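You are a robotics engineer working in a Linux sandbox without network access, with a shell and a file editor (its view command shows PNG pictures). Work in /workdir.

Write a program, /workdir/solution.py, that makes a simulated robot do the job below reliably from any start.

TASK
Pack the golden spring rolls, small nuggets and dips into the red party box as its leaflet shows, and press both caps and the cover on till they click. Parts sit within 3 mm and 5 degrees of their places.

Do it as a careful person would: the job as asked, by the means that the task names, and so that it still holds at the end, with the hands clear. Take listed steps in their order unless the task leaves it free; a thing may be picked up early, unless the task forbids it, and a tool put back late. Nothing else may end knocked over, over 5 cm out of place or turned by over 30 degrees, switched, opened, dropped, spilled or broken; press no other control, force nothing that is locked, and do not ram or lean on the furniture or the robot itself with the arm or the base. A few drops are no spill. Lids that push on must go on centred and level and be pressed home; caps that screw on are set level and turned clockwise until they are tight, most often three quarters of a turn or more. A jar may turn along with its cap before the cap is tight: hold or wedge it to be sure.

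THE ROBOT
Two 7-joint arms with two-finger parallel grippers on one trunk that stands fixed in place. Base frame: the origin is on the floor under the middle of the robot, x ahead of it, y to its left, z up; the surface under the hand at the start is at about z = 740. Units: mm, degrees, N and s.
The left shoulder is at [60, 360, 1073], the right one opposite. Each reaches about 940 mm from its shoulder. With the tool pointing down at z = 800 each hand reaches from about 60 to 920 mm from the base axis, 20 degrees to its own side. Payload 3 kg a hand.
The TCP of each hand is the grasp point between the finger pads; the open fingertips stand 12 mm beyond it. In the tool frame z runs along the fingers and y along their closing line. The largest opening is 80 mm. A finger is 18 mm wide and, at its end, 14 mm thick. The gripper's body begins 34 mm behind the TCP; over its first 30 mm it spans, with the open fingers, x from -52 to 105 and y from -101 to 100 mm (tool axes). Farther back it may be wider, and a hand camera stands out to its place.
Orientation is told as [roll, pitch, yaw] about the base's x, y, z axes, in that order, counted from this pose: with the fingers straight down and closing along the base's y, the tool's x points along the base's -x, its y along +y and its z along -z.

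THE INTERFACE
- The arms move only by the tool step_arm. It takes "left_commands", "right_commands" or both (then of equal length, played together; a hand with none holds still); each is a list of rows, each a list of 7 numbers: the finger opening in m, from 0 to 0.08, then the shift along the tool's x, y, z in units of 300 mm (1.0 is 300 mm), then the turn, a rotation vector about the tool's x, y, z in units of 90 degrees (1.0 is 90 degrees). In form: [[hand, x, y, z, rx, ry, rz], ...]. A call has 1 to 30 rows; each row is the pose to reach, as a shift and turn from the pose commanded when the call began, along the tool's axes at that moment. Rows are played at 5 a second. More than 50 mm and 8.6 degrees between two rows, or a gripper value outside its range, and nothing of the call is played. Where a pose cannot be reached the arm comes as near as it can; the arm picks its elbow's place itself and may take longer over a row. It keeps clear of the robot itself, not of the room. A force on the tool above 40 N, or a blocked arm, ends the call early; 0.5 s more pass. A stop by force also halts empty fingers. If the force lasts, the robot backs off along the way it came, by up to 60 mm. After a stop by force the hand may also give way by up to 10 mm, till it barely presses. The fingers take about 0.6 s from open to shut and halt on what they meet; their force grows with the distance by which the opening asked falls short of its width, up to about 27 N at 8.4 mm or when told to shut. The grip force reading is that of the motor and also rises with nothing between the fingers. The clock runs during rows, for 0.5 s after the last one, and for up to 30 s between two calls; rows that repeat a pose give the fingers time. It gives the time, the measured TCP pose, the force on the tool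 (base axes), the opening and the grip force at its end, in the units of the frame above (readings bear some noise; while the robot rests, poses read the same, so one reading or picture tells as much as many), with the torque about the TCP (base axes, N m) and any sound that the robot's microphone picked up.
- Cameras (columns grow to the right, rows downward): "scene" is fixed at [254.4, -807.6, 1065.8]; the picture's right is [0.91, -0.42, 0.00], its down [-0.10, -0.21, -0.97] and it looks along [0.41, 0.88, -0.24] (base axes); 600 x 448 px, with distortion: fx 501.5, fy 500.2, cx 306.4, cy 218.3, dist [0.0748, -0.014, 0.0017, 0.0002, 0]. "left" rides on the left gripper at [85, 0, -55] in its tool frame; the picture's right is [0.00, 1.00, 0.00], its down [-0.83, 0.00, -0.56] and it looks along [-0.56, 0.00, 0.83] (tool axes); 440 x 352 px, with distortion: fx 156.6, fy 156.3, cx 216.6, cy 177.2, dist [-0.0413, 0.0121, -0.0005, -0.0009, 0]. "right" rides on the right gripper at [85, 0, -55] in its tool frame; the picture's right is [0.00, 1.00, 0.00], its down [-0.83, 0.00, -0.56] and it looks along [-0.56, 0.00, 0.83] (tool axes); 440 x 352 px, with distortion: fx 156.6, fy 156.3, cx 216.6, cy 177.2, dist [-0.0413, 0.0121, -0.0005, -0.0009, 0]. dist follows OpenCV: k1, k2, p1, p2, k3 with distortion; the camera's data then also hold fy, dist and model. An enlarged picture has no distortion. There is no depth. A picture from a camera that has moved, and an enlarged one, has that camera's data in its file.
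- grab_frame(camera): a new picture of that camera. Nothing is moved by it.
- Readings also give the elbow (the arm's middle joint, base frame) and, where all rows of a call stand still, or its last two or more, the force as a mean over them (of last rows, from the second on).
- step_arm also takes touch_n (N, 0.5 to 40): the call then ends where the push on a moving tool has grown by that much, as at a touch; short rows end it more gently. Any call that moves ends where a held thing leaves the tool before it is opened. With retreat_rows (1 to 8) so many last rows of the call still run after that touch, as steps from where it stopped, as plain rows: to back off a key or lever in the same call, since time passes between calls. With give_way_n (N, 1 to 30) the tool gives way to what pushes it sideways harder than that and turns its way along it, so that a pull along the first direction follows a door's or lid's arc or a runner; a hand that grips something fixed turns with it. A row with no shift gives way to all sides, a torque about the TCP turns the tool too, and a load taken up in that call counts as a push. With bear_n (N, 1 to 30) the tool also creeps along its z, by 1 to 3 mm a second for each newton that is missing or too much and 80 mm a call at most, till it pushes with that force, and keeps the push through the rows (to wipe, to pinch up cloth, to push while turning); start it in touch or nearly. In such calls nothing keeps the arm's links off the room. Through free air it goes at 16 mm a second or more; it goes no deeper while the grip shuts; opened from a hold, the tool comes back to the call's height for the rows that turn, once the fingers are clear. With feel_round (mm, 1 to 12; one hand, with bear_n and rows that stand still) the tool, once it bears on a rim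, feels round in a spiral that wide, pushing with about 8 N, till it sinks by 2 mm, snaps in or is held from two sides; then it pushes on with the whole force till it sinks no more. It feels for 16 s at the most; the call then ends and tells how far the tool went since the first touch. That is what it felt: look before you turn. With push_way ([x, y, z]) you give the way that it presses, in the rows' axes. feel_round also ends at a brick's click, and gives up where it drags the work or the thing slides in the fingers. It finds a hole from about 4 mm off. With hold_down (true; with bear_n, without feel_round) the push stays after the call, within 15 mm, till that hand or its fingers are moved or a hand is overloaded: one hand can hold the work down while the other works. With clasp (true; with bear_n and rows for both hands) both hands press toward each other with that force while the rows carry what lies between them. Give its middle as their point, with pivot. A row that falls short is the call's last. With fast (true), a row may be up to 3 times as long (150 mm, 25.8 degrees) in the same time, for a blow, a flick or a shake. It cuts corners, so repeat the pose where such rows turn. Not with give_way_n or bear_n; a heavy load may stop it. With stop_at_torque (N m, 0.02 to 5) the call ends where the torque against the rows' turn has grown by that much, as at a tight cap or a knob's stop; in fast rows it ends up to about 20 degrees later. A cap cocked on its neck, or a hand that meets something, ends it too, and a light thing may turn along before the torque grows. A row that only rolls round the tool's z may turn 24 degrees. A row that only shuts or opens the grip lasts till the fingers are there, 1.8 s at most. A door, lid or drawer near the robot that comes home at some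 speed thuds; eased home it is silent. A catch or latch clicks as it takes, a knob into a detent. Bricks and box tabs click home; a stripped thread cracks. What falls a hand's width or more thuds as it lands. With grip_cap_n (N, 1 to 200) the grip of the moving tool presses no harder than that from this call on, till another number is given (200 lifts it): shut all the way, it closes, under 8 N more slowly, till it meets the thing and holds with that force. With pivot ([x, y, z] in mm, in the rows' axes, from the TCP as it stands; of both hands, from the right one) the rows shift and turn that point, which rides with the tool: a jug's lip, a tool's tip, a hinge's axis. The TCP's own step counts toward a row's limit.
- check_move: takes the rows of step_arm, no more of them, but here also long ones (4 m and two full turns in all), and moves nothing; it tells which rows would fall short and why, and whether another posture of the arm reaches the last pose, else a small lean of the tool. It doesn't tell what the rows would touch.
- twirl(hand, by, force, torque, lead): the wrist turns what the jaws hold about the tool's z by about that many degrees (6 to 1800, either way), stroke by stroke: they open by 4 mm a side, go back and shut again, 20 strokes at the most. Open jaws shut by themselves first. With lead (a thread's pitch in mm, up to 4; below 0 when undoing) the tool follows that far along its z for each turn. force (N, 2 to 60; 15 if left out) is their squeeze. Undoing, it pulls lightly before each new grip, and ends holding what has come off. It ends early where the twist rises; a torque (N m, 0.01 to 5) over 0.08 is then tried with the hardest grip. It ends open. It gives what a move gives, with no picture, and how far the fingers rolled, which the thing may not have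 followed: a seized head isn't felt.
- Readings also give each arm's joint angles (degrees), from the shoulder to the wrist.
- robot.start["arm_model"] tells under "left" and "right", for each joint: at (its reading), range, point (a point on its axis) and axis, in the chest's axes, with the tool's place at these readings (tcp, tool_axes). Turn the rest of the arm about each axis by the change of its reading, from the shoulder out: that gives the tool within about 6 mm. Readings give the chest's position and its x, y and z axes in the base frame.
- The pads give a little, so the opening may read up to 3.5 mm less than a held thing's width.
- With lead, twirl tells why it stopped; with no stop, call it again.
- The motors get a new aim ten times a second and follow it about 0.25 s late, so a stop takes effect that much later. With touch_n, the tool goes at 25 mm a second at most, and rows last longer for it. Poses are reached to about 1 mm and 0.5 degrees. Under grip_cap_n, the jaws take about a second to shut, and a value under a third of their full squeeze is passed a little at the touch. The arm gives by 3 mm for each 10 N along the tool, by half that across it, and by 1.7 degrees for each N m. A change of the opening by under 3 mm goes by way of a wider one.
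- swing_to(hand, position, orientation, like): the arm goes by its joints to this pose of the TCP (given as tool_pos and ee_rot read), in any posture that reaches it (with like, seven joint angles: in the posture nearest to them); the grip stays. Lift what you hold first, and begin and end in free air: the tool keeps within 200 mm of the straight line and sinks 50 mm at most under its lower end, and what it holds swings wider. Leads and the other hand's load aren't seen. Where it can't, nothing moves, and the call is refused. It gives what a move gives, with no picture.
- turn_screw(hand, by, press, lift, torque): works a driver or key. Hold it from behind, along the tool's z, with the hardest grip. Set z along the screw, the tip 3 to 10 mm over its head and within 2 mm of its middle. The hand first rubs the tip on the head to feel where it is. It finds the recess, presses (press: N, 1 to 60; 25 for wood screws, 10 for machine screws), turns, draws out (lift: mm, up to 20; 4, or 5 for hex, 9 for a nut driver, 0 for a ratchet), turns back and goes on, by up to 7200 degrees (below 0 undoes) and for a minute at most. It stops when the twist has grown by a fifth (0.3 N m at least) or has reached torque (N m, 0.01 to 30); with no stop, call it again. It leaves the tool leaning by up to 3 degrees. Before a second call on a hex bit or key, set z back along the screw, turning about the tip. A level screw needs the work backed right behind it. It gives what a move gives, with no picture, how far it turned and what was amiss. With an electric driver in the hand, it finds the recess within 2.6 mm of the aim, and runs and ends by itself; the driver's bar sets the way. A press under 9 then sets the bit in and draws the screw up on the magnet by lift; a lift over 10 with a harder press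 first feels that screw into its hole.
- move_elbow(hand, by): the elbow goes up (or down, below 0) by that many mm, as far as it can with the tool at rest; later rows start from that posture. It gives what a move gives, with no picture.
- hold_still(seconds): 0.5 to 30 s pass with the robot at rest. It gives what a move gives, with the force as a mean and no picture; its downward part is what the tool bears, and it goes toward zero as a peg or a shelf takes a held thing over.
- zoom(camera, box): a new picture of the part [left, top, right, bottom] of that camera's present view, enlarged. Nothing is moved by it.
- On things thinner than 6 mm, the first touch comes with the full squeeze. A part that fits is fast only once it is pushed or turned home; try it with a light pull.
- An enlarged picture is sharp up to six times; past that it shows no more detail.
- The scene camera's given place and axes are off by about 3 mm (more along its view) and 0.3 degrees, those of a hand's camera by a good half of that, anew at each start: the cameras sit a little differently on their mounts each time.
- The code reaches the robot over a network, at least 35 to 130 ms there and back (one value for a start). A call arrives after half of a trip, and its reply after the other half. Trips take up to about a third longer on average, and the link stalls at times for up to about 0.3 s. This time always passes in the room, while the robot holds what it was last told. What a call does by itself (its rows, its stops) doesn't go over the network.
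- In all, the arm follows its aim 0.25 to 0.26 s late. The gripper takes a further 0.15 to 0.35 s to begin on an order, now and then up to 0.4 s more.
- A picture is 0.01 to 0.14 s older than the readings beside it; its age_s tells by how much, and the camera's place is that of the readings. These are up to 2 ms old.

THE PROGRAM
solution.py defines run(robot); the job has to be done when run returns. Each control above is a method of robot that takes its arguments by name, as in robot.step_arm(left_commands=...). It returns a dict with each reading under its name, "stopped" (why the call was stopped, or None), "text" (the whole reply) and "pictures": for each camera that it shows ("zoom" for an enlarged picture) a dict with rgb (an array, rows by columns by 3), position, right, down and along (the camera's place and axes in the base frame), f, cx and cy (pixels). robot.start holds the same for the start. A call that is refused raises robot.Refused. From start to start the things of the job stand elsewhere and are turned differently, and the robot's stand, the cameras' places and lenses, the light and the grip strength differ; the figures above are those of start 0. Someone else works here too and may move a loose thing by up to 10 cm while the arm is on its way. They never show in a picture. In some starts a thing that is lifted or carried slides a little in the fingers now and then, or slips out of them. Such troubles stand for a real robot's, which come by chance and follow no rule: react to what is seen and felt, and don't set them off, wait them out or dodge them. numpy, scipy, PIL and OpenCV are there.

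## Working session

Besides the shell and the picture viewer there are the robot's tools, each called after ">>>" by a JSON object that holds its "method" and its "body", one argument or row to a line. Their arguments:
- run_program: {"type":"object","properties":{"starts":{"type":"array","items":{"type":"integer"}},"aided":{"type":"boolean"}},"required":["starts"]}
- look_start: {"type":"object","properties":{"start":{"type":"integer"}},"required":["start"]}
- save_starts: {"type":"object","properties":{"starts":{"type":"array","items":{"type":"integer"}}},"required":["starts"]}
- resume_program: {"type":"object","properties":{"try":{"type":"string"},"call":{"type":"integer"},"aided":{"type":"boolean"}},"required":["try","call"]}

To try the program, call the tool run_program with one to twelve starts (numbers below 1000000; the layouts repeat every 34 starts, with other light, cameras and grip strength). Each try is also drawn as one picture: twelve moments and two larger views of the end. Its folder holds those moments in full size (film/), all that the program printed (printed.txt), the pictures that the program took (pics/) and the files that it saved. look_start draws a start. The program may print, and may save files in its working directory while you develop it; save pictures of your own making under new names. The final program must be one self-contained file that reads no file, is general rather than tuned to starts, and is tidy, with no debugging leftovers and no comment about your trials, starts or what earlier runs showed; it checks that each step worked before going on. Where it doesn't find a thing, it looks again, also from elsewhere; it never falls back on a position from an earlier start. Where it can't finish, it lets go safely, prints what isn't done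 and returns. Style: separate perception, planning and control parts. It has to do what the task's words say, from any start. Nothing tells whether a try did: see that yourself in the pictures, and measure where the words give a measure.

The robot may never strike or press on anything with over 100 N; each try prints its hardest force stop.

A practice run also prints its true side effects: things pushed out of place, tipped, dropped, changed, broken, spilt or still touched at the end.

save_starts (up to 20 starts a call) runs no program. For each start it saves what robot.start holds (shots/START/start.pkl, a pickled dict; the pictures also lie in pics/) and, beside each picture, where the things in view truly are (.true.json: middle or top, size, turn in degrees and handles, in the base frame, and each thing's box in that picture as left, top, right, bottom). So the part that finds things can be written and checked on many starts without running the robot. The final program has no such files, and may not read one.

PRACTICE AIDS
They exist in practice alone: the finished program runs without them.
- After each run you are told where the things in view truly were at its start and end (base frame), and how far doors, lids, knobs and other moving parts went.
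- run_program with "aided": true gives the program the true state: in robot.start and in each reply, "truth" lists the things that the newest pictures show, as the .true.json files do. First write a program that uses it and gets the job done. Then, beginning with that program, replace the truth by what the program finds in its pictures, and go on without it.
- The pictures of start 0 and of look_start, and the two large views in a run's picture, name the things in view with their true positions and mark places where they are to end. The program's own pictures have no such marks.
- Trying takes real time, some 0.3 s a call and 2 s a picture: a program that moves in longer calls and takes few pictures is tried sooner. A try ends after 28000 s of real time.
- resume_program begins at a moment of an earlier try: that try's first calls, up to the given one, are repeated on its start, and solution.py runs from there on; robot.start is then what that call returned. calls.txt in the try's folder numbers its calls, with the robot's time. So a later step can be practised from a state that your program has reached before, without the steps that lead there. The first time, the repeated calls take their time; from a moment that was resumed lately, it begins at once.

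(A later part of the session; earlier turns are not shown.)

```bash
cd /workdir && cat src/c_parts.py src/e_plan.py
```

```text
# =====================================================================================
# Perception: the parts
# =====================================================================================
# A part's frame lies in the middle of its underside; the fingers close along its y axis.


def line_edge(start, end, high, channel, pitch=3.0):
    start, end = np.array(start, float), np.array(end, float)
    count = max(2, round(np.linalg.norm(end - start) / pitch))
    each = np.ones((count, 1))
    return Edge(np.linspace(start, end, count), each * unit(end - start), each * high, channel)


def arc_edge(radius, z, channel, towards=(1, 0), half=180.0):
    """An arc about the z axis, `half` degrees to both sides of a direction, with the channel higher inside."""
    angle = np.arctan2(towards[1], towards[0]) + np.radians(np.arange(-half + 2.5, half, 5))
    out = np.stack([np.cos(angle), np.sin(angle), 0 * angle], 1)
    return Edge(radius * out + (0, 0, z), np.cross((0, 0, 1), out), -out, channel)


def silhouette(outline, profile, eye):
    """Where a body ends as seen from the eye, from its widest outline and its (inset, height) profile."""
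    inset, height = np.array(profile, float).T
    options = outline.points[:, None] + inset[:, None] * outline.high[:, None] + height[:, None] * (0, 0, 1)
    rays = options - eye
    widest = ((rays * outline.high[:, None]).sum(-1) / np.minimum(rays[..., 2], -1)).argmax(1)
    return outline._replace(points=options[np.arange(len(options)), widest])


def rounded(depth, height, power=2.0):
    """Profile of a side that is rounded over its whole height."""
    level = np.sin(np.radians(np.linspace(-90, 90, 19)))
    return np.stack([depth * (1 - (1 - abs(level) ** power) ** (1 / power)), height * (1 + level) / 2], 1)


def sides(half_x, half_y, z, channel, corner, pitch=3.0, inward=True):
    """The two long and the two short sides of a rectangle, without its corners."""
    x, y, sign = half_x - corner, half_y - corner, -1 if inward else 1
    return ([line_edge((-x, s * half_y, z), (x, s * half_y, z), (0, sign * s, 0), channel, pitch) for s in (-1, 1)]
            + [line_edge((s * half_x, -y, z), (s * half_x, y, z), (sign * s, 0, 0), channel, pitch) for s in (-1, 1)])


def box_edges(eye):
    """The rim's inner edge, from the black inside to the red rim."""
    return sides(150, 85, 52, "red", 10, inward=False)


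def divider_edges(eye, channel):
    """The top's long edges, against the background or the divider's own face, and its ends."""
    faces = [line_edge((-79, s * 1.8, 44), (79, s * 1.8, 44), (0, -s, 0), "green" if s * eye[1] > 4 else channel)
             for s in (-1, 1)]
    corners = [(0, 3), (0, 41), (0.4, 42.5), (1.5, 43.6), (3, 44)]
    ends = [line_edge((s * 84.5, -0.9, 0), (s * 84.5, 0.9, 0), (-s, 0, 0), channel, 0.3) for s in (-1, 1)]
    return faces + [silhouette(end, corners, eye) for end in ends]


def plate_edges(eye):
    """The outline of a divider that has fallen over, seen from either of its faces."""
    edges = sides(84.5, 22, 0, "gilt", 5)
    for edge in edges:
        rim_shows = (eye - edge.points[0]) @ edge.high[0] < 0
        edge.points[:, 2] = 0.0 if rim_shows == (eye[2] > 0) else 3.5
    return edges


def rack_edges(eye, channel):
    """The rods, and the tops of the toothed plates that they join."""
    edges = []
    for s in (-1, 1):
        for x in (-70.3, 0, 70.3):
            for first, last in ((-52, -31), (-21, 21), (31, 52)):
                rod = line_edge((x + 1.25 * s, first, 1), (x + 1.25 * s, last, 1), (-s, 0, 0), channel, 2.0)
                edges.append(silhouette(rod, rounded(1.25, 2.5), eye))
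        for y, inward in ((28.2, -s), (23.8, s)):
            top = line_edge((-77, s * y, 0), (77, s * y, 0), (0, inward, 0), channel, 2.0)
            top.points[:, 2] = np.interp(abs(wrap(top.points[:, 0], 38)), [2, 10], [18, 8])
            edges.append(top)
    return edges


def on_wood_or_black(edges_of, channel):
    """A part's edge models for the table, where a hue sets it off, and for the box, where brightness does."""
    return partial(edges_of, channel=channel), partial(edges_of, channel="green")


# The six cuts of nugget and the four folds of roll: tenths of a mm from the middle to the outline, every
# 15 degrees. The rolls' outlines are shortened 3.5 times.
NUGGET_CUTS = (
    "239 249 248 229 231 201 175 189 215 222 234 237 246 231 197 191 205 197 191 171 195 216 215 245",
    "243 243 251 236 223 200 170 188 172 210 254 244 252 246 247 247 208 184 191 195 191 188 218 262",
    "263 245 251 254 242 200 181 157 182 216 222 215 248 241 224 197 190 202 199 207 228 241 226 209",
    "260 246 247 243 205 179 176 190 216 225 255 241 240 220 210 203 195 186 185 176 212 227 230 238",
    "237 245 252 243 253 191 187 202 229 257 248 229 226 256 197 180 165 187 205 208 201 205 256 252",
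    "266 263 242 196 162 176 181 216 215 215 214 254 236 243 242 238 221 204 179 175 179 216 212 218",
)
ROLL_FOLDS = (
    "147 152 165 192 179 158 144 157 171 190 163 151 146 148 160 194 170 153 143 145 171 193 162 149",
    "137 142 157 183 165 140 138 139 177 181 158 144 137 139 154 186 159 144 133 148 161 185 154 140",
    "141 147 164 190 178 156 150 152 168 187 164 147 141 145 162 191 181 152 151 147 168 190 162 145",
    "135 140 156 186 159 153 144 144 170 184 155 139 135 141 157 182 163 143 136 147 167 184 158 141",
)


def food_edges(radii, turn, stretch, height):
    """Edge model of a fried piece with this outline, as it lies or turned by half a turn."""
    angle = np.arange(0, 360, 15)
    corners = np.array(radii.split(), float) / 10 * np.exp(1j * np.radians(angle + turn))
    dense = np.interp(np.arange(0, 360, 3), angle, corners, period=360)
    points = np.stack([stretch * dense.real, dense.imag, 0 * dense.real], 1)
    along = unit(np.roll(points, -3, 0) - np.roll(points, 3, 0))
    outline = Edge(points, along, np.cross((0, 0, 1), along) * (stretch ** -0.5, 1, 1), "warm")
    return lambda eye: [silhouette(outline, rounded(12, height, 2.4), eye)]


def food_shapes(outlines, stretch, height):
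    return tuple(food_edges(radii, turn, stretch, height) for radii in outlines for turn in (0, 180))


def cup_edges(eye):
    """Both edges of the white rim."""
    inner = arc_edge(23.5, 32, "blue")
    return [arc_edge(25.25, 32, "blue"), inner._replace(high=-inner.high)]


def cap_edges(eye):
    """The top's edge: against the background, and against the cap's own skirt where that shows."""
    skirt = np.degrees(np.arccos(min(28.2 / max(np.hypot(*eye[:2]), 1), 1)))
    return [arc_edge(28.2, 10, "leafy", -eye, 180 - skirt), arc_edge(28.2, 10, "green", eye, 0.8 * skirt)]


def cover_edges(eye):
    """Both edges of the top of the red frame."""
    return sides(157, 92, 10.2, "ruddy", 14) + sides(148, 83, 10.2, "ruddy", 10, inward=False)


def frame(half_x, half_y, outer, inner):
    """Stamp test for the band that lies between two distances from a rectangle's outline."""
    return lambda x, y: (np.maximum(x - half_x, y - half_y) <= outer) & (np.maximum(x - half_x, y - half_y) > inner)


def oval(half_x, half_y, outer, inner):
    def inside(x, y, margin):
        return np.hypot(x / (half_x + margin), y / (half_y + margin)) <= 1
    return lambda x, y: inside(x, y, outer) & ~(inside(x, y, inner) & (inner > 0))


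def rack_wires(x, y, half):
    return ((abs(y - 26) <= half) & (x < 78)) | ((np.minimum(x, abs(x - 70)) <= half) & (y < 54))


# size: length, width, height. shapes: the edge models that a part of this kind may have. proof: the share of a
# model's edges that must be found. rest: how far over the table such a part is laid out.
# For the search: the colour, the height at which it shows, stamps of where it must and must not show,
# the map's grain, the turn after which the part looks alike (0 if round) and the least score of a find.
Part = namedtuple("Part", "name size shapes proof rest colour face on off grain period likeness")

BOX = Part("box", (340, 176, 52), (box_edges,), 0.6, 0,
           "is black", 52, frame(150, 85, 0, -9), frame(150, 85, 9, 0), 3.0, 180, 0.35)
DIVIDER = Part("divider", (169, 3.5, 44), on_wood_or_black(divider_edges, "gilt"), 0.6, 6,
               "is gold", 44, frame(84, 1.7, 0, -9), frame(84, 1.7, 8, 2.5), 1.5, 180, 0.35)
FALLEN = Part("fallen divider", (169, 44, 3.5), (plate_edges,), 0.75, 25,
              "is gold", 1.75, frame(84, 22, 0, -30), frame(84, 22, 12, 2), 3.0, 180, 0.25)
RACK = Part("rack", (156, 109, 18), on_wood_or_black(rack_edges, "pale"), 0.6, 0,
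            "is steel", 9, lambda x, y: rack_wires(x, y, 2), lambda x, y: rack_wires(x, y, 12) & ~rack_wires(x, y, 6),
            1.5, 180, 0.25)
ROLL = Part("roll", (100, 29, 23), food_shapes(ROLL_FOLDS, 3.5, 23), 0.7, 4,
            "is food", 13, frame(49, 13, 0, -20), frame(49, 13, 9, 3), 2.0, 180, 0.5)
NUGGET = Part("nugget", (50, 39, 21), food_shapes(NUGGET_CUTS, 1, 21), 0.62, 4,
              "is food", 12, oval(24, 19, 0, 0), oval(24, 19, 9, 3), 1.5, 180, 0.55)
MUSTARD = Part("mustard dip", (50, 50, 32), (cup_edges,), 0.7, 0,
               "is mustard", 27, oval(21, 21, 0, 0), oval(21, 21, 11, 3), 1.5, 0, 0.4)
CHILI = MUSTARD._replace(name="chili dip", colour="is chili")
CAP = Part("cap", (56, 56, 10), (cap_edges,), 0.7, 0,
           "is green", 8, oval(27, 27, 0, 0), oval(27, 27, 10, 4), 1.5, 0, 0.55)
COVER = Part("cover", (350, 184, 34), (cover_edges,), 0.6, 0,
             "is red", 11, frame(157, 92, 0, -9),
             lambda x, y: frame(157, 92, 12, 4)(x, y) | frame(157, 92, -13, -21)(x, y), 3.0, 180, 0.35)


def measure(views, part, guess, sigma=(10, 10, 0, 0, 0, 10), span=(4, 4, 0, 0, 0, 3), shapes=None, tolerance=0.8):
    """Fits a part near a guessed pose; gives the fit and the shape that suits best."""
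    if span is not None:
        span = np.array(span) * (1, 1, 1, 1, 1, (part.period > 0) * max(250 / part.size[0], 1))
    sigma = np.array(sigma) * (1, 1, 1, 1, 1, part.period > 0)
    fits = [(fit_edges(views, shape, guess, sigma, span, tolerance), shape) for shape in shapes or part.shapes]
    return max(fits, key=lambda pair: pair[0].support)


def stood_up(way):
    """A divider's own frame within that of the fallen divider, with one or the other long edge on top."""
    return pose(0, 22 * way, 1.75) @ twist([0, 0, 0, 90 * way, 0, 0])


def measure_fallen(views, guess):
    """Fits a divider that may lie or lean anyhow; its frame is turned so that its z points upward."""
    plate = search_in_space(views, FALLEN, guess, (12, 12, 12, 30, 12, 12))
    if plate[2, 2] < 0:
        plate = plate @ twist([0, 0, 3.5, 180, 0, 0])
    fit, _ = measure(views, FALLEN, plate, (5, 5, 5, 5, 5, 5), None, tolerance=1.5)
    if abs(fit.pose[2, 1]) < 0.9:
        return fit
    upright = stood_up(-np.sign(fit.pose[2, 1]))
    by_its_top, _ = measure(views, DIVIDER, fit.pose @ upright, (3, 3, 3, 0, 2, 2), None)
    return fit._replace(pose=by_its_top.pose @ inv(upright))


def measure_stray(views, part, guess):
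    """Fits a part that has come down on other things, at any height and slant, from coarse to fine."""
    sigma = (20, 20, 20, 0 if part in (ROLL, NUGGET) else 10, 10, 10)
    for tolerance in (1.5 + part.size[0] / 70, 1.5 + part.size[0] / 200):
        guess = measure(views, part, guess, sigma, None, part.shapes[:2], tolerance)[0].pose
    return measure(views, part, guess, sigma, None, tolerance=1.5)[0]


def fit_strays(views, part, middle):
    """Fits all that looks like a fallen part of this kind about a point."""
    span = np.array([150, 150])
    if part is DIVIDER:
        return [measure_fallen(views, sighting.pose) for view in views
                for sighting in search([view], FALLEN, TABLE + FALLEN.rest, middle, span, 2)]
    askew = part._replace(likeness=0.75 * part.likeness)
    return [measure_stray(views, part, sighting.pose) for height in (10, 32, 54)
            for sighting in search(views[:1], askew, TABLE + height, middle, span, 7 if part is NUGGET else 4)]


def stands(plate):
    """Whether a divider, given in its frame as a fallen one, stands upright and low, as in a slot."""
    return abs(plate[2, 1]) > np.cos(np.radians(6)) and plate[2, 3] < TABLE + 31


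def footing(part, height):
    """The level at which a part stands, from its measured height: as laid out, on the table, or on the tray."""
    if part is DIVIDER:  # it stays upright only in its stand
        return TABLE + part.rest
    level = TABLE + min((part.rest, 0, 4), key=lambda level: abs(height - TABLE - level) - (level == part.rest))
    return level if height < level + 5 else height


def ring_end(view, box):
    """Positive if the cup rings lie toward the box's x, negative if they lie the other way."""
    def contrast(x):
        total = 0.0
        for y in (-42.5, 42.5):
            ring = [view.sample("green", view.project(apply(box @ pose(x, y), arc_edge(radius, 10, "").points)))
                    for radius in (15, 21, 23, 25, 27, 29)]
            total += np.median(ring[0] / np.min(ring[1:], 0))
        return total
    return contrast(118) - contrast(-118)


# =====================================================================================
# Planning
# =====================================================================================

SHOULDER = {"left": np.array([60, 360, 1073.0]), "right": np.array([60, -360, 1073.0])}
OTHER = {"left": "right", "right": "left"}
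WRIST = {"left": -45.0, "right": 45.0}  # the hand's heading, counted from the arm's, in the middle of its range
PARKED = {"left": tool_at(430, 450, 1000), "right": tool_at(430, -450, 1000)}
POSTURE = [-13, -24, 0, 154, 0, 49, -13]  # the joints of a parked arm with its elbow up
RIM = TABLE + 52
CLEAR = 860.0  # at this height of the TCP, whatever is held passes over the box
BACK = 872.0  # beyond this, a hand that grasps would brush the leaflet
WORKTOP = (np.array([695.0, 100.0]), np.array([325.0, 540.0]))  # middle and half size of the area that is searched
STATIONS = ((530, -250), (780, -250), (780, 100), (530, 100), (530, 440), (780, 440))  # from where it is surveyed

# height: of the TCP over the part's underside. opening: on the way in. force: the squeeze. width: the gap when held.
# let_go: the opening that frees it. stance: the opening at which the fingertips stand on it, if it can be slid.
Grip = namedtuple("Grip", "height opening force width let_go stance")
GRIPS = {
    DIVIDER: Grip(41, 14, 20, 3.5, 14, None),
    FALLEN: Grip(10, 55, 15, 42.5, 60, 0),
    RACK: Grip(19, 66, 15, 55.9, 59.5, 38),
    ROLL: Grip(20, 34, 8, 27.7, 33, 0),
    NUGGET: Grip(19.5, 50, 8, 37.6, 46, 0),
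    MUSTARD: Grip(36, 62, 8, 49.7, 53.2, 40),
    CHILI: Grip(36, 62, 8, 49.7, 53.2, 40),
    CAP: Grip(16, 68, 15, 55.8, 59.2, 0),
    COVER: Grip(29, 44, 25, 13.7, 30, None),
}
FOOD, LIDS = (ROLL, NUGGET), (CAP, COVER)
TAPS = [(0, 0)] + [tap for d in (1.8, 3.6) for tap in ((d, 0), (-d, 0), (0, d), (0, -d))]  # tried where a part catches

# The leaflet's steps, in the box's frame: x runs toward the end with the cup rings, z counts from the table.
# A round part's turn only sets the way that the fingers come in. drop: how far over its place a part is let go,
# where the fingers have no room beside it.
Place = namedtuple("Place", "part x y z yaw drop", defaults=[0.0])
LEAFLET = (
    [Place(DIVIDER, x, 0, 4, 90) for x in (82, -32)]
    + [Place(RACK, -91.9, 0, 4, 90)]
    + [Place(ROLL, -91.9, y, 11.5, 0, drop) for y, drop in ((57, 34), (19, 16), (-19, 16), (-57, 34))]
    + [Place(NUGGET, x, y, 4, 90, 37) for y in (56.7, 0, -56.7) for x in (-2.6, 52.6)]
    + [Place(MUSTARD, 116.9, 42.5, 4, 146, 7), Place(CHILI, 116.9, -42.5, 4, 214, 7)]
    + [Place(CAP, 116.9, 42.5, 30, 146), Place(CAP, 116.9, -42.5, 30, 214)]
    + [Place(COVER, 0, 0, 44, 0)]
)


def seat_of(place, box):
    return box @ pose(place.x, place.y, place.z, place.yaw)


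def misfit(offset):
    """How far a part is off its place, as a share of the 3 mm and 5 degrees that are allowed."""
    return max(np.hypot(*offset[:2, 3]) / 3, abs(yaw_of(offset)) / 5)


def bearing(side, point):
    """Heading from a shoulder to a point."""
    return float(np.degrees(np.arctan2(point[1] - SHOULDER[side][1], point[0] - SHOULDER[side][0])))


def winding(side, tool):
    """How far the last joint is turned from its middle at a tool pose; it can go 164 degrees either way."""
    return wrap(yaw_of(tool) - bearing(side, tool[:3, 3]) - WRIST[side])


def stretch(side, tool):
    """Distance from the shoulder to the wrist at a tool pose."""
    axis = tool[:3, 2]
    flange = tool[:3, 3] - 207 * axis - SHOULDER[side]
    along = flange @ axis
    return float(np.hypot(along, np.linalg.norm(flange - along * axis) - 88))


def swivel(side, tool, elbow):
    """How far the elbow is swung out from its highest place, about the line from the shoulder to the wrist."""
    line = tool[:3, 3] - 207 * tool[:3, 2] - SHOULDER[side]
    bent, upright = unit(np.cross(line, [elbow - SHOULDER[side], (0, 0, 1)]))
    return float(np.degrees(np.arccos(np.clip(bent @ upright, -1, 1))))


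def slack(side, tool):
    """How far the arm is from full stretch at a tool pose; below 0 where it cannot take the pose."""
    return -999.0 if abs(winding(side, tool)) > 157 else 712 - stretch(side, tool)


def route(side, start, goal):
    """Waypoints of a straight way, on which the hand turns the way round that its last joint allows."""
    def state(tool):
        lean = untwist(inv(pose(*tool[:3, 3], yaw_of(tool))) @ tool @ DOWN)[3:]
        return np.r_[tool[:3, 3], bearing(side, tool[:3, 3]) + WRIST[side] + winding(side, tool), lean]

    def within_reach(tool):
        inward = unit(SHOULDER[side][:2] - tool[:2, 3])
        while stretch(side, tool) > longest:
            tool = shifted(tool, *inward)
        return tool

    a, b = state(start), state(goal)
    longest = max(700.0, stretch(side, start), stretch(side, goal)) + 0.1
    count = int(max(np.linalg.norm((b - a)[:3]) / 39, np.linalg.norm((b - a)[3:]) / 7.5)) + 1
    return [within_reach(pose(*s[:4]) @ twist([0, 0, 0, *s[4:]]) @ DOWN) for s in np.linspace(a, b, count + 1)[1:]]


def sight(point, heading, distance, slant, pitch):
    """Tool pose that puts the camera at a distance from a point, `slant` degrees behind its vertical."""
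    eye = apply(pose(*point, heading), distance * np.array([-np.sin(np.radians(slant)), 0, np.cos(np.radians(slant))]))
    tool = tool_at(0, 0, 0, heading, pitch)
    return shifted(tool, *(eye - apply(tool, MOUNT[:3, 3])))


def plan_look(point, distance, favourite, heading=0.0):
    """The hand and the tool pose for as steep a view of a point as can be had."""
    for scale, (slant, pitch) in product((1, 1.5), ((0, 20), (8, 10), (18, 0), (28, 0), (38, -10), (48, -15))):
        tool = sight(point, heading, scale * distance / np.cos(np.radians(slant)), slant, pitch)
        for side in sorted(SHOULDER, key=lambda side: side != favourite):
            if slack(side, tool) > 12 and overhang(tool) < 800:
                return side, tool
    return None


def plan_calibration(side, box):
    """Tool poses from which the box shows at different headings, distances and slants."""
    way = 1 if side == "right" else -1
    tools = [tool_at(*apply(box, (x, y, z)), heading, pitch) for x, y, z, heading, pitch in
             ((0, 0, 260, 0, 15), (0, 10, 130, 0, 15), (0, -20, 150, 0, -15), (20, 0, 190, -70 * way, 15),
              (20, 0, 190, 90 * way, 15), (200 * way, 0, 260, 0, 0))]
    return [tool for tool in tools if slack(side, tool) > 5]


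def overhang(tool):
    """How far the hand's body stands out toward the back of the table, where the leaflet leans."""
    corners = apply(tool, [(-52, -45, -34), (-52, 45, -34), (0, -101, -34), (0, 101, -34), (105, 0, -34)])
    return (corners[:, 0] - 0.58 * (corners[:, 2] - TABLE)).max()


Transfer = namedtuple("Transfer", "side part source grasp goal")


def plan_transfer(part, source, goal, lean=0.0, failed=()):
    """The hand and the grasp, in the part's frame, that take a part from one pose to another most easily.

    A round part may be grasped from any side, and food off its middle; the tool poses of failed grasps are avoided.
    A leaning grasp reaches farther; it keeps the part's heading.
    """
    turns = [(0, flip) for flip in (0, 180)]
    if not part.period:
        turns = [(yaw - flip - yaw_of(source), flip) for yaw in range(-180, 180, 10) for flip in (0, 180)]
    shares = (0, -0.25, 0.25) if part in FOOD else (0,)
    options = []
    for side, (turn, flip), share in product(SHOULDER, turns, shares):
        start = source @ pose(yaw=turn)
        grasp = tool_at(share * part.size[0], 0, GRIPS[part].height + lean / 10, flip, lean)
        end = pose(*goal[:3, 3], yaw_of(start)) if lean else goal
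        tools = [start @ grasp, end @ grasp]
        room = min(slack(side, shifted(tool, dz=dz)) for tool in tools for dz in (0, 60))
        first, last = (winding(side, tool) + WRIST[side] for tool in tools)
        ease = min(room, 40) - 0.05 * (abs(first) + abs(last - first)) - 2 * max(overhang(tools[0]) - 800, 0)
        tried = sum(apart(tool, tools[0]) < 10 and abs(wrap(yaw_of(tool) - yaw_of(tools[0]), 180)) < 25
                    for tool in failed)
        if room > 2:
            merit = (room if lean else ease) - 50 * tried - 160 * abs(share)
            options.append((merit, Transfer(side, part, start, grasp, end)))
    return max(options, key=lambda option: option[0])[1] if options else None


def plan_fetch(part, source, goal, failed):
    """A transfer with a leaning grasp, for a part that lies too far off for an upright one."""
    leans = (10, 15, 20, 25, 30) if source[0, 3] < BACK - 22 else (30,) if source[0, 3] < BACK else ()
    return next(filter(None, (plan_transfer(part, source, goal, lean, failed) for lean in leans)), None)


def plan_rescue(plate, goal, failed):
    """The hand and the grasp for a fallen divider: by its faces if it is still upright, else across one end.

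    The fingers must point fairly straight down, with neither the hand's sides nor its camera dipping far.
    """
    holds = [(DIVIDER, stood_up(way), 0) for way in (1, -1)] + [(FALLEN, np.eye(4), along) for along in (62, 52)]
    options = []
    for side, (part, turn, along), flip in product(SHOULDER, holds, (0, 180)):
        source, grasp = plate @ turn @ pose(yaw=flip), tool_at(along, 0, GRIPS[part].height, 180)
        tool = source @ grasp
        camera_rise, side_rise, finger_rise, height = tool[2]
        room = min(slack(side, shifted(tool, dz=dz)) for dz in (0, 60))
        tried = sum(apart(other, tool) < 6 for other in failed)
        if room > 2 and tried < 2 and finger_rise < -0.75 and abs(side_rise) < 0.4 and camera_rise > -0.35:
            options.append((min(room, 40) + height + along - 50 * tried, Transfer(side, part, source, grasp, goal)))
    return max(options, key=lambda option: option[0])[1] if options else None


def plan_handover(giver, offset):
    """Where the giving hand offers a fallen divider; then, in that hand's frame, the divider and the other hand.

    The divider points away from the robot and each hand leans to its own side, so that their bodies stay apart.
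    The end far from the new grasp would catch most easily, so it is reckoned to stand out a little farther.
    """
    way = 1 if giver == "left" else -1
    offer = pose(560, 0, 960) @ twist([0, 0, 0, -45 * way, 0, 0]) @ inv(offset)
    divider = offset @ stood_up(way)
    return offer, divider @ pose(x=0.8), divider @ tool_at(inv(offset)[0, 3] - 112, 0, GRIPS[DIVIDER].height)


Stroke = namedtuple("Stroke", "side start goal opening")


def plan_draw(part, where):
    """A stroke of the leaning fingertips that draws a part from the back of the table toward a shoulder."""
    side = min(SHOULDER, key=lambda side: np.linalg.norm(where[:2, 3] - SHOULDER[side][:2]))
    facing = pose(*where[:3, 3], bearing(side, where[:3, 3]) + 180)
    stance = GRIPS[part].stance or 0
    start = facing @ tool_at(0 if stance else 0.4 * part.size[1], 0, part.size[2] + 15, 0, 40)
    return Stroke(side, start, shifted(start, *facing[:2, 0] * max(where[0, 3] - BACK + 10, 20)), stance)


def plan_nudge(part, start, goal):
    """A stroke of the upright fingertips that slides a part from one pose to another."""
    stance = GRIPS[part].stance
    touches = [tool_at(0, 0, part.size[2] + TIP, flip + (0 if stance else 90)) for flip in (0, 180)]
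    strokes = [Stroke(side, start @ touch, goal @ touch, stance) for side in SHOULDER for touch in touches]
    return max(strokes, key=lambda s: min(slack(s.side, s.start), 40) - 0.05 * abs(winding(s.side, s.start)))


def plan_shove(plate, box):
    """A stroke that slides a fallen divider sideways, away from the wall that leaves the fingers no room."""
    start = pose(*plate[:3, 3], yaw_of(plate))
    return plan_nudge(FALLEN, start, start @ pose(y=np.copysign(25, (inv(start) @ box)[1, 3])))
```

```bash
cd /workdir && cat src/f_hand.py src/g_scout.py
```

```text
# =====================================================================================
# Control: one arm
# =====================================================================================


class Unfinished(Exception):
    """A step that could not be done."""


class Hand:
    """One arm with its gripper and camera."""

    def __init__(self, robot, side):
        self.robot, self.side = robot, side
        self.clicks = 0
        self.read(robot.start)
        self.aim = self.pose  # the commanded pose, from which a call's rows count
        self.opening = min(self.gap, 80.0)
        self.mount = MOUNT
        self.lens = robot.grab_frame(camera=side)["pictures"][side]
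        self.balance = white_balance(View(self.lens, self.pose, self.mount, self.gap, 1))

    def read(self, reply):
        self.pose = np.eye(4)
        self.pose[:3, :3] = Rotation.from_euler("xyz", reply[self.side + "_ee_rot"], degrees=True).as_matrix()
        self.pose = shifted(self.pose @ DOWN, *reply[self.side + "_tool_pos"])
        self.gap = reply[self.side + "_finger_gap"]
        self.force = np.array(reply[self.side + "_force"])
        self.clicks += any(line.startswith("heard") and "snap" in line for line in reply["text"].splitlines())
        self.askew = (swivel(self.side, self.pose, reply[self.side + "_elbow"]) > 25
                      or abs(reply[self.side + "_joint angles"][2]) > 70)

    def row(self, goal):
        step = untwist(inv(self.aim) @ goal)
        return [self.opening / 1000, *(step[:3] / 300).tolist(), *(step[3:] / 90).tolist()]

    def play(self, path, **options):
        """Plays up to 30 poses; tells whether the arm went through to the last one."""
        reply = self.robot.step_arm(**{self.side + "_commands": [self.row(p) for p in path]}, **options)
        self.read(reply)
        if "left the tool" in reply["text"]:  # the gap tells of the loss only once the fingers have shut
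            self.read(self.robot.hold_still(seconds=1.5))
        short = "out of reach" in reply["text"] and abs(untwist(inv(self.pose) @ path[-1])).max() > 2
        through = not reply["stopped"] and not short
        self.aim = path[-1] if through and "bear_n" not in options else self.pose
        return through

    def move(self, *goals, step=40.0, opening=None, rest=1, **options):
        """Goes through the goals in straight lines, at most `step` mm a row; tells whether it got there."""
        if opening is not None:
            self.opening = float(np.clip(opening, 0, 80))
        path, here = [], self.aim
        for goal in goals:
            change = untwist(inv(here) @ goal)
            count = int(max(np.linalg.norm(change[:3]) / step, np.linalg.norm(change[3:]) / 8.0)) + 1
            path += [here @ twist(change * k / count) for k in range(1, count + 1)]
            here = goal
        path += [here] * rest
        while path:
            turns = [np.linalg.norm(untwist(inv(self.aim) @ p)[3:]) for p in path[:30]]
            size = next((k for k, turn in enumerate(turns) if turn > 165), len(turns))
            if not self.play(path[:size], **options):
                return False
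            path = path[size:]
        return True

    def travel(self, goal, **options):
        """Goes to a pose by way of a height at which nothing stands."""
        start, end = raised(self.aim, CLEAR), raised(goal, CLEAR)
        return self.move(start, *route(self.side, start, end), goal, rest=2, **options)

    def park(self):
        """Draws the hand back from the table and sets the elbow up, which wanders as the arm works."""
        parked = PARKED[self.side]
        if apart(self.pose, parked) < 20 and not self.askew:
            return
        if not any(self.travel(parked) or apart(self.pose, parked) < 100 for _ in range(2)):
            raise Unfinished("the %s hand could not be drawn back" % self.side)
        self.read(self.robot.swing_to(hand=self.side, position=parked[:3, 3].tolist(), orientation=[0, 0, 0],
                                      like=POSTURE))
        self.aim = self.pose

    def rise(self):
        """Goes straight up, gently at first."""
        self.move(shifted(self.aim, dz=24), step=8, rest=0)
        self.move(raised(self.aim, CLEAR), rest=0)

    def settle(self, goal, within=0.45):
        """Takes out what is left of the arm's error at a goal in free air."""
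        for _ in range(4):
            error = untwist(inv(self.pose) @ goal)
            if np.linalg.norm(error[:2]) < within and abs(error[2]) < 2 * within and np.linalg.norm(error[3:]) < 0.4:
                break
            self.aim = goal @ twist(-0.8 * error)
            self.move(goal)

    def descend(self, goal, height, beyond=0.0, touch=3.0, **options):
        """Comes straight down on a goal from a height over it, till it touches; gives how far short it ended."""
        above = shifted(goal, dz=height)
        if not self.move(raised(self.aim, above[2, 3]), above, rest=2, **options):
            return np.inf
        self.settle(above)
        if self.move(shifted(goal, dz=-beyond), step=3, touch_n=touch) and not beyond:
            self.settle(goal)
        log('  descend', untwist(inv(goal) @ self.pose), self.force)  # DEV
        return self.pose[2, 3] - goal[2, 3]

    def press(self, clicks, limit):
        """Presses down, a little harder each time, till a further click is heard; tells whether one was."""
        for _ in range(20):
            if self.clicks > clicks or abs(self.force[2]) > limit:
                break
            self.move(shifted(self.aim, dz=-1.0), rest=2)
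            log('    press', self.pose[:3, 3], self.force)  # DEV
        return self.clicks > clicks

    def wipe(self, goal):
        """Goes level to a goal while the fingertips bear lightly on what is under them; gives the height there."""
        step = max(apart(self.aim, goal) / 20, 1)
        self.move(at_height(goal, self.aim[2, 3]), step=step, rest=4, bear_n=4, push_way=(-self.aim[2, :3]).tolist())
        return self.pose[2, 3]

    def fingers(self, opening, **options):
        if not self.move(opening=opening, rest=4, **options):
            self.move(rest=4)

    def grip(self, grip):
        """Shuts the fingers; tells whether they stand as far apart as the part is wide."""
        self.fingers(0, grip_cap_n=grip.force)
        log('  gap', self.gap, self.force)  # DEV
        return abs(self.gap - grip.width) < min(3.5, 0.6 * grip.width)

    def look(self, at=None, zoom=1.0):
        """A picture, enlarged about a point if one is given."""
        if at is None:
            picture = self.robot.grab_frame(camera=self.side)["pictures"][self.side]
        else:
            whole = View(self.lens, self.pose, self.mount, self.gap, self.balance)
            size = np.array(whole.rgb.shape[1::-1])
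            middle = np.clip(whole.project(at), size / zoom / 2, size - size / zoom / 2)
            box = np.round(np.r_[middle - size / zoom / 2, middle + size / zoom / 2]).astype(int).tolist()
            picture = self.robot.zoom(camera=self.side, box=box)["pictures"]["zoom"]
        return View(picture, self.pose, self.mount, self.gap, self.balance)

    def look_over(self, point, radius):
        """A picture that takes in a circle about a point."""
        zoom = np.linalg.norm(apply(self.pose, self.mount[:3, 3]) - point) / radius * 1.12
        return self.look(point, min(zoom, 5.0)) if zoom > 1.15 else self.look()


# =====================================================================================
# Control: looking for things
# =====================================================================================

Piece = namedtuple("Piece", "part pose shape view")


class Scout:
    """Moves the hands' cameras to find and measure things, and keeps track of the box."""

    def __init__(self, robot):
        self.hands = {side: Hand(robot, side) for side in SHOULDER}
        self.hand = self.hands["right"]
        self.overview, self.surveys = [], 0
        self.leads = {}  # for each kind of part, the poses at which one may lie
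        self.missed = {}  # for each kind of part, where one was last missed
        self.box = None
        self.packed = []

    def use(self, side):
        """Gives the table to one hand and parks the other."""
        self.hands[OTHER[side]].park()
        self.hand = self.hands[side]
        if self.hand.askew:
            log('  ASKEW', side)  # DEV
            self.hand.park()
        return self.hand

    def face(self, point, distance, heading=0.0):
        """Brings a camera over a point; tells whether one could be brought there."""
        plan = plan_look(point, distance, self.hand.side, heading)
        return plan is not None and self.use(plan[0]).travel(plan[1], opening=80)

    def survey(self):
        """Takes pictures of the whole worktop, each time from other places."""
        DEV['tag'] = 'survey'; log('SURVEY')  # DEV
        dx, dy = ((0, 0), (35, -60), (-35, 60))[self.surveys % 3]
        self.overview, self.leads = [], {}
        self.surveys += 1
        for x, y in STATIONS:
            point = np.array([x + dx, y + dy, TABLE + 10])
            self.hand = self.hands["right" if y < 0 else "left"]
            if self.face(point, 290):
                self.overview.append(self.hand.look_over(point, 200))

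    def find_box(self):
        for _ in range(3):
            self.survey()
            for sighting in search(self.overview, BOX, TABLE, *WORKTOP, 2):
                self.face(sighting.pose[:3, 3], 300)
                DEV['tag'] = 'box'  # DEV
                view = self.hand.look()
                fit, _ = measure([view], BOX, sighting.pose, (10, 10, 8, 0, 0, 10), (12, 12, 0, 0, 0, 4), tolerance=2.0)
                log('box', sighting.score, p4(fit.pose), fit.support, ring_end(view, fit.pose))  # DEV
                if fit.support > 0.75:
                    self.box = at_height(fit.pose, TABLE) @ pose(yaw=180 * (ring_end(view, fit.pose) < 0))
                    return
        raise Unfinished("the box was not found")

    def calibrate(self, side):
        """Finds how a hand's camera is mounted, from pictures of the box."""
        for _ in range(3):
            hand, views = self.use(side), []
            DEV['tag'] = 'cal'  # DEV
            for tool in plan_calibration(side, self.box):
                if hand.travel(tool, opening=80):
                    views.append(hand.look())
            if len(views) > 2:
                mount, fit = calibrate(views, self.box)
                log('mount', side, len(views), untwist(inv(MOUNT) @ mount), p4(fit.pose), fit.support)  # DEV
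                if fit.support > 0.7:
                    hand.mount, self.box = mount, at_height(fit.pose, TABLE)
                    return
            self.find_box()
        raise Unfinished("the %s camera could not be calibrated" % side)

    def see_box(self):
        """Tells whether the box's pose is sure: a clear view measures it anew, a partial one can only confirm it."""
        view = self.hand.look()
        near, _ = measure([view], BOX, self.box, (3, 3, 0, 0, 0, 1.5), None)
        wide, _ = measure([view], BOX, self.box, (20, 20, 0, 0, 0, 8), (14, 14, 0, 0, 0, 5))
        fit = wide if wide.support > near.support + 0.05 else near
        log('  box', view.name, p4(inv(self.box) @ fit.pose), '%.2f %.2f' % (near.support, wide.support), fit.spread[[0, 1, 5]] * 10, versus(BOX, fit.pose))  # DEV
        if fit.support > 0.7 and fit.spread[:2].max() < 0.15:
            self.box = fit.pose
            return True
        return fit.support > 0.55 and apart(fit.pose, self.box) < 2.5

    def follow_box(self):
        """Finds the box again from high above, with whatever the hand holds."""
        for heading in (0, 40, -40):
            self.hand.travel(sight(self.box[:3, 3], heading, 330, 8, 10))
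            view = self.hand.look()
            for sighting in search([view], BOX, TABLE, self.box[:2, 3], np.array([130, 130])) + [Sighting(0, self.box)]:
                turn = 180 * (abs(wrap(yaw_of(sighting.pose) - yaw_of(self.box))) > 90)
                fit, _ = measure([view], BOX, sighting.pose @ pose(yaw=turn), span=(8, 8, 0, 0, 0, 3))
                log('  follow box', view.name, p4(inv(self.box) @ fit.pose), '%.2f' % fit.support, fit.spread[[0, 1, 5]] * 10, versus(BOX, fit.pose))  # DEV
                if fit.support > BOX.proof and fit.spread[:2].max() < 0.2:
                    self.box = fit.pose
                    return
        raise Unfinished("the box was lost from sight")

    def in_box(self, where, margin=0.0):
        return (abs(apply(inv(self.box), where[:3, 3])[:2]) - margin < (150, 85)).all()

    def is_packed(self, part, where):
        """Whether what looks like a part at this pose is something that has been packed already."""
        for place in self.packed:
            x, y, _ = abs(apply(inv(seat_of(place, self.box)), where[:3, 3]))
            if x < (part.size[0] / 2 if place.part is part else 12) and y < 12:
                return True
        return False

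    def is_free(self, part, where):
        """Whether a part at this pose can be taken in the plain way.

        A divider in the box counts as fallen, and what looks like one at the box's edge may be the wall.
        """
        return not self.is_packed(part, where) and not (part is DIVIDER and self.in_box(where, 15))

    def is_astray(self, part, where):
        """Whether a part at this pose, which is neither as laid out nor packed, needs a rescue.

        A divider is given in its frame as a fallen one.
        """
        if part is DIVIDER:
            return not stands(where) or (self.in_box(where) and not self.is_packed(DIVIDER, where))
        seats = [seat_of(place, self.box) for place in self.packed if place.part is part]
        return (where[2, 2] > 0.8 and (self.in_box(where) or where[2, 3] > TABLE + 9)
                and all(np.linalg.norm((seat - where)[:3, 3]) > 12 for seat in seats))

    def look_closely(self, part, guess):
        """The part that lies near a guessed pose, or None."""
        middle, span = guess[:3, 3] + (0, 0, part.face), 25.0
        if not self.face(middle, 150 + part.size[0] / 3):
            return None
        DEV['tag'] = 'close ' + part.name  # DEV
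        view = self.hand.look_over(middle, part.size[0] / 2 + span)
        for sighting in search([view], part, guess[2, 3], guess[:2, 3], np.array([span, span]), 2):
            fit, shape = measure([view], part, sighting.pose, (10, 10, 3, 0, 0, 10))
            log('  close', part.name, view.name, '%.2f' % sighting.score, p4(fit.pose), '%.2f' % fit.support, part.shapes.index(shape), versus(part, fit.pose))  # DEV
            if fit.support > part.proof and self.is_free(part, fit.pose):
                return Piece(part, fit.pose, shape, view)
        return None

    def look_around(self, part, where):
        """Looks for a part that has moved, near a pose, and puts what may be it first among the leads."""
        if self.face(np.r_[where[:2, 3], TABLE], 260):
            DEV['tag'] = 'around ' + part.name  # DEV
            found = search([self.hand.look()], part, TABLE + part.rest, where[:2, 3], np.array([130, 130]), 6)
            found = sorted((sighting.pose for sighting in found), key=partial(apart, where))
            log('  around', part.name, [p4(f)[:2].tolist() for f in found])  # DEV
            self.leads[part] = found + self.leads.get(part, [])

    def miss(self, part, where):
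        """Notes where a part was lost or not taken, and looks for it there."""
        self.missed[part] = where
        self.look_around(part, where)

    def find(self, part):
        """A part of this kind that is not packed yet."""
        for attempt in range(4):
            if attempt:
                self.survey()
                self.follow_box()
            if part not in self.leads:
                found = search(self.overview, part, TABLE + part.rest, *WORKTOP, 8)
                self.leads[part] = sorted((sighting.pose for sighting in found), key=self.in_box)
                log('sightings', part.name, [(round(float(s.score), 2), *p4(s.pose)[[0, 1]].tolist()) for s in found])  # DEV
            while self.leads[part]:
                guess = self.leads[part].pop(0)
                piece = self.look_closely(part, guess) if self.is_free(part, guess) else None
                if piece:
                    return piece
        raise Unfinished("no %s was found" % part.name)

    def find_stray(self, part):
        """The pose of a part that has fallen over, or onto other things, near where one was missed; or None."""
        if part not in self.missed:
            return None
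        middle = np.r_[self.missed.pop(part)[:2, 3], TABLE + FALLEN.rest]
        DEV['tag'] = 'fallen'  # DEV
        steps = ((-60, 0, 0), (40, 90, 0), (40, -90, 0))
        views = [self.hand.look() for step in steps if self.face(middle + step, max(240, 0.8 * part.size[0]))]
        fits = fit_strays(views, part, middle[:2]) if len(views) > 1 else []
        for f in fits: log('  fallen', views[0].name, p4(f.pose), f.pose[2, :3] * 100, '%.2f' % f.support, f.spread * 10, self.is_astray(part, f.pose)) if f.support > 0.55 else None  # DEV
        log('  truth', [(t['centre'], t['yaw'], t['tilt']) for t in truths(_NAME.get(part.name, part.name)) if 'stand' not in t['name'] and np.hypot(*(t['centre'] - middle)[:2]) < 120])  # DEV
        fits = [f for f in fits if f.support > FALLEN.proof and f.spread.max() < 0.8 and self.is_astray(part, f.pose)]
        return max(fits, key=lambda fit: fit.support).pose if fits else None

    def confirm(self, piece):
        """Measures a part once more from where the hand is; gives its pose, or None if it is no longer there."""
        part, shapes, level = piece.part, [piece.shape], (3, 3, 0, 0, 0, 3)
        DEV['tag'] = 'over ' + part.name  # DEV
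        views = [self.hand.look_over(piece.pose[:3, 3] + (0, 0, part.face), part.size[0] / 2 + 15), piece.view]
        fit, _ = measure(views, part, piece.pose, (3, 3, 3, 0, 0, 3), None, shapes)
        log('  over z', '%.1f' % fit.pose[2, 3], '%.2f' % fit.spread[2])  # DEV
        fit, _ = measure(views, part, at_height(fit.pose, footing(part, fit.pose[2, 3])), level, None, shapes)
        alone, _ = measure(views[:1], part, fit.pose, level, None, shapes)
        log('  over', views[0].name, p4(fit.pose), '%.2f' % fit.support, versus(part, fit.pose), 'alone %.2f' % alone.support, p4(inv(fit.pose) @ alone.pose))  # DEV
        return fit.pose if alone.support > 0.75 * part.proof and apart(alone.pose, fit.pose) < 2.5 else None

    def is_centred(self, part, shape, where):
        """Whether a long part that has just been gripped still lies at a pose, and was not moved along its length."""
        DEV['tag'] = 'grip ' + part.name  # DEV
        view = self.hand.look()
        slip = scan(view, shape(apply(inv(where), view.eye)), where, (part.size[0] / 2 - 5, 0, 0, 0, 0, 0))[0]
        log('  centred', view.name, '%.1f' % slip)  # DEV
        return abs(slip) < 5

    def see_cup(self, seat):
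        """A cap's seat, moved to where the cup is seen to stand, or None if no cup shows there."""
        view = self.hand.look_over(seat[:3, 3], 45)
        fit, _ = measure([view], MUSTARD, at_height(seat, TABLE + 4), span=(8, 8, 0, 0, 0, 0))
        log('  cup', view.name, p4(inv(seat) @ fit.pose), '%.2f' % fit.support)  # DEV
        return at_height(fit.pose, seat[2, 3]) if fit.support > 0.6 else None

    def inspect(self, place):
        """How the part at a place is set off from it, or None if none is seen there."""
        part = place.part
        DEV['tag'] = 'check ' + part.name  # DEV
        aside = 80 if part is DIVIDER else 0  # from there, a divider that is stuck high seems to stand off its slot
        for heading in (0, 45, -45):
            if not self.face(apply(seat_of(place, self.box), (0, aside, part.face)), 200, heading):
                continue
            if not self.see_box() and part is not COVER:
                self.follow_box()
                continue
            seat = seat_of(place, self.box)
            view = self.hand.look_over(apply(seat, (0, 0, part.face)), part.size[0] / 2 + 20)
            sightings = search([view], part, seat[2, 3], seat[:2, 3], np.array([16, 16]))
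            guesses = [seat] + [sighting.pose for sighting in sightings]
            fit = max((measure([view], part, guess, span=(6, 6, 0, 0, 0, 4))[0] for guess in guesses),
                      key=lambda fit: fit.support)
            offset = inv(seat) @ fit.pose
            log('  CHECK', view.name, p4(offset), '%.2f' % fit.support, len(sightings), versus(part, seat, True))  # DEV
            if fit.support > 0.75 * part.proof and (sightings or part is RACK):  # steel shows no hue in the box
                return pose(*offset[:2, 3], 0, wrap(yaw_of(offset), part.period) if part.period else 0)
        return None
```

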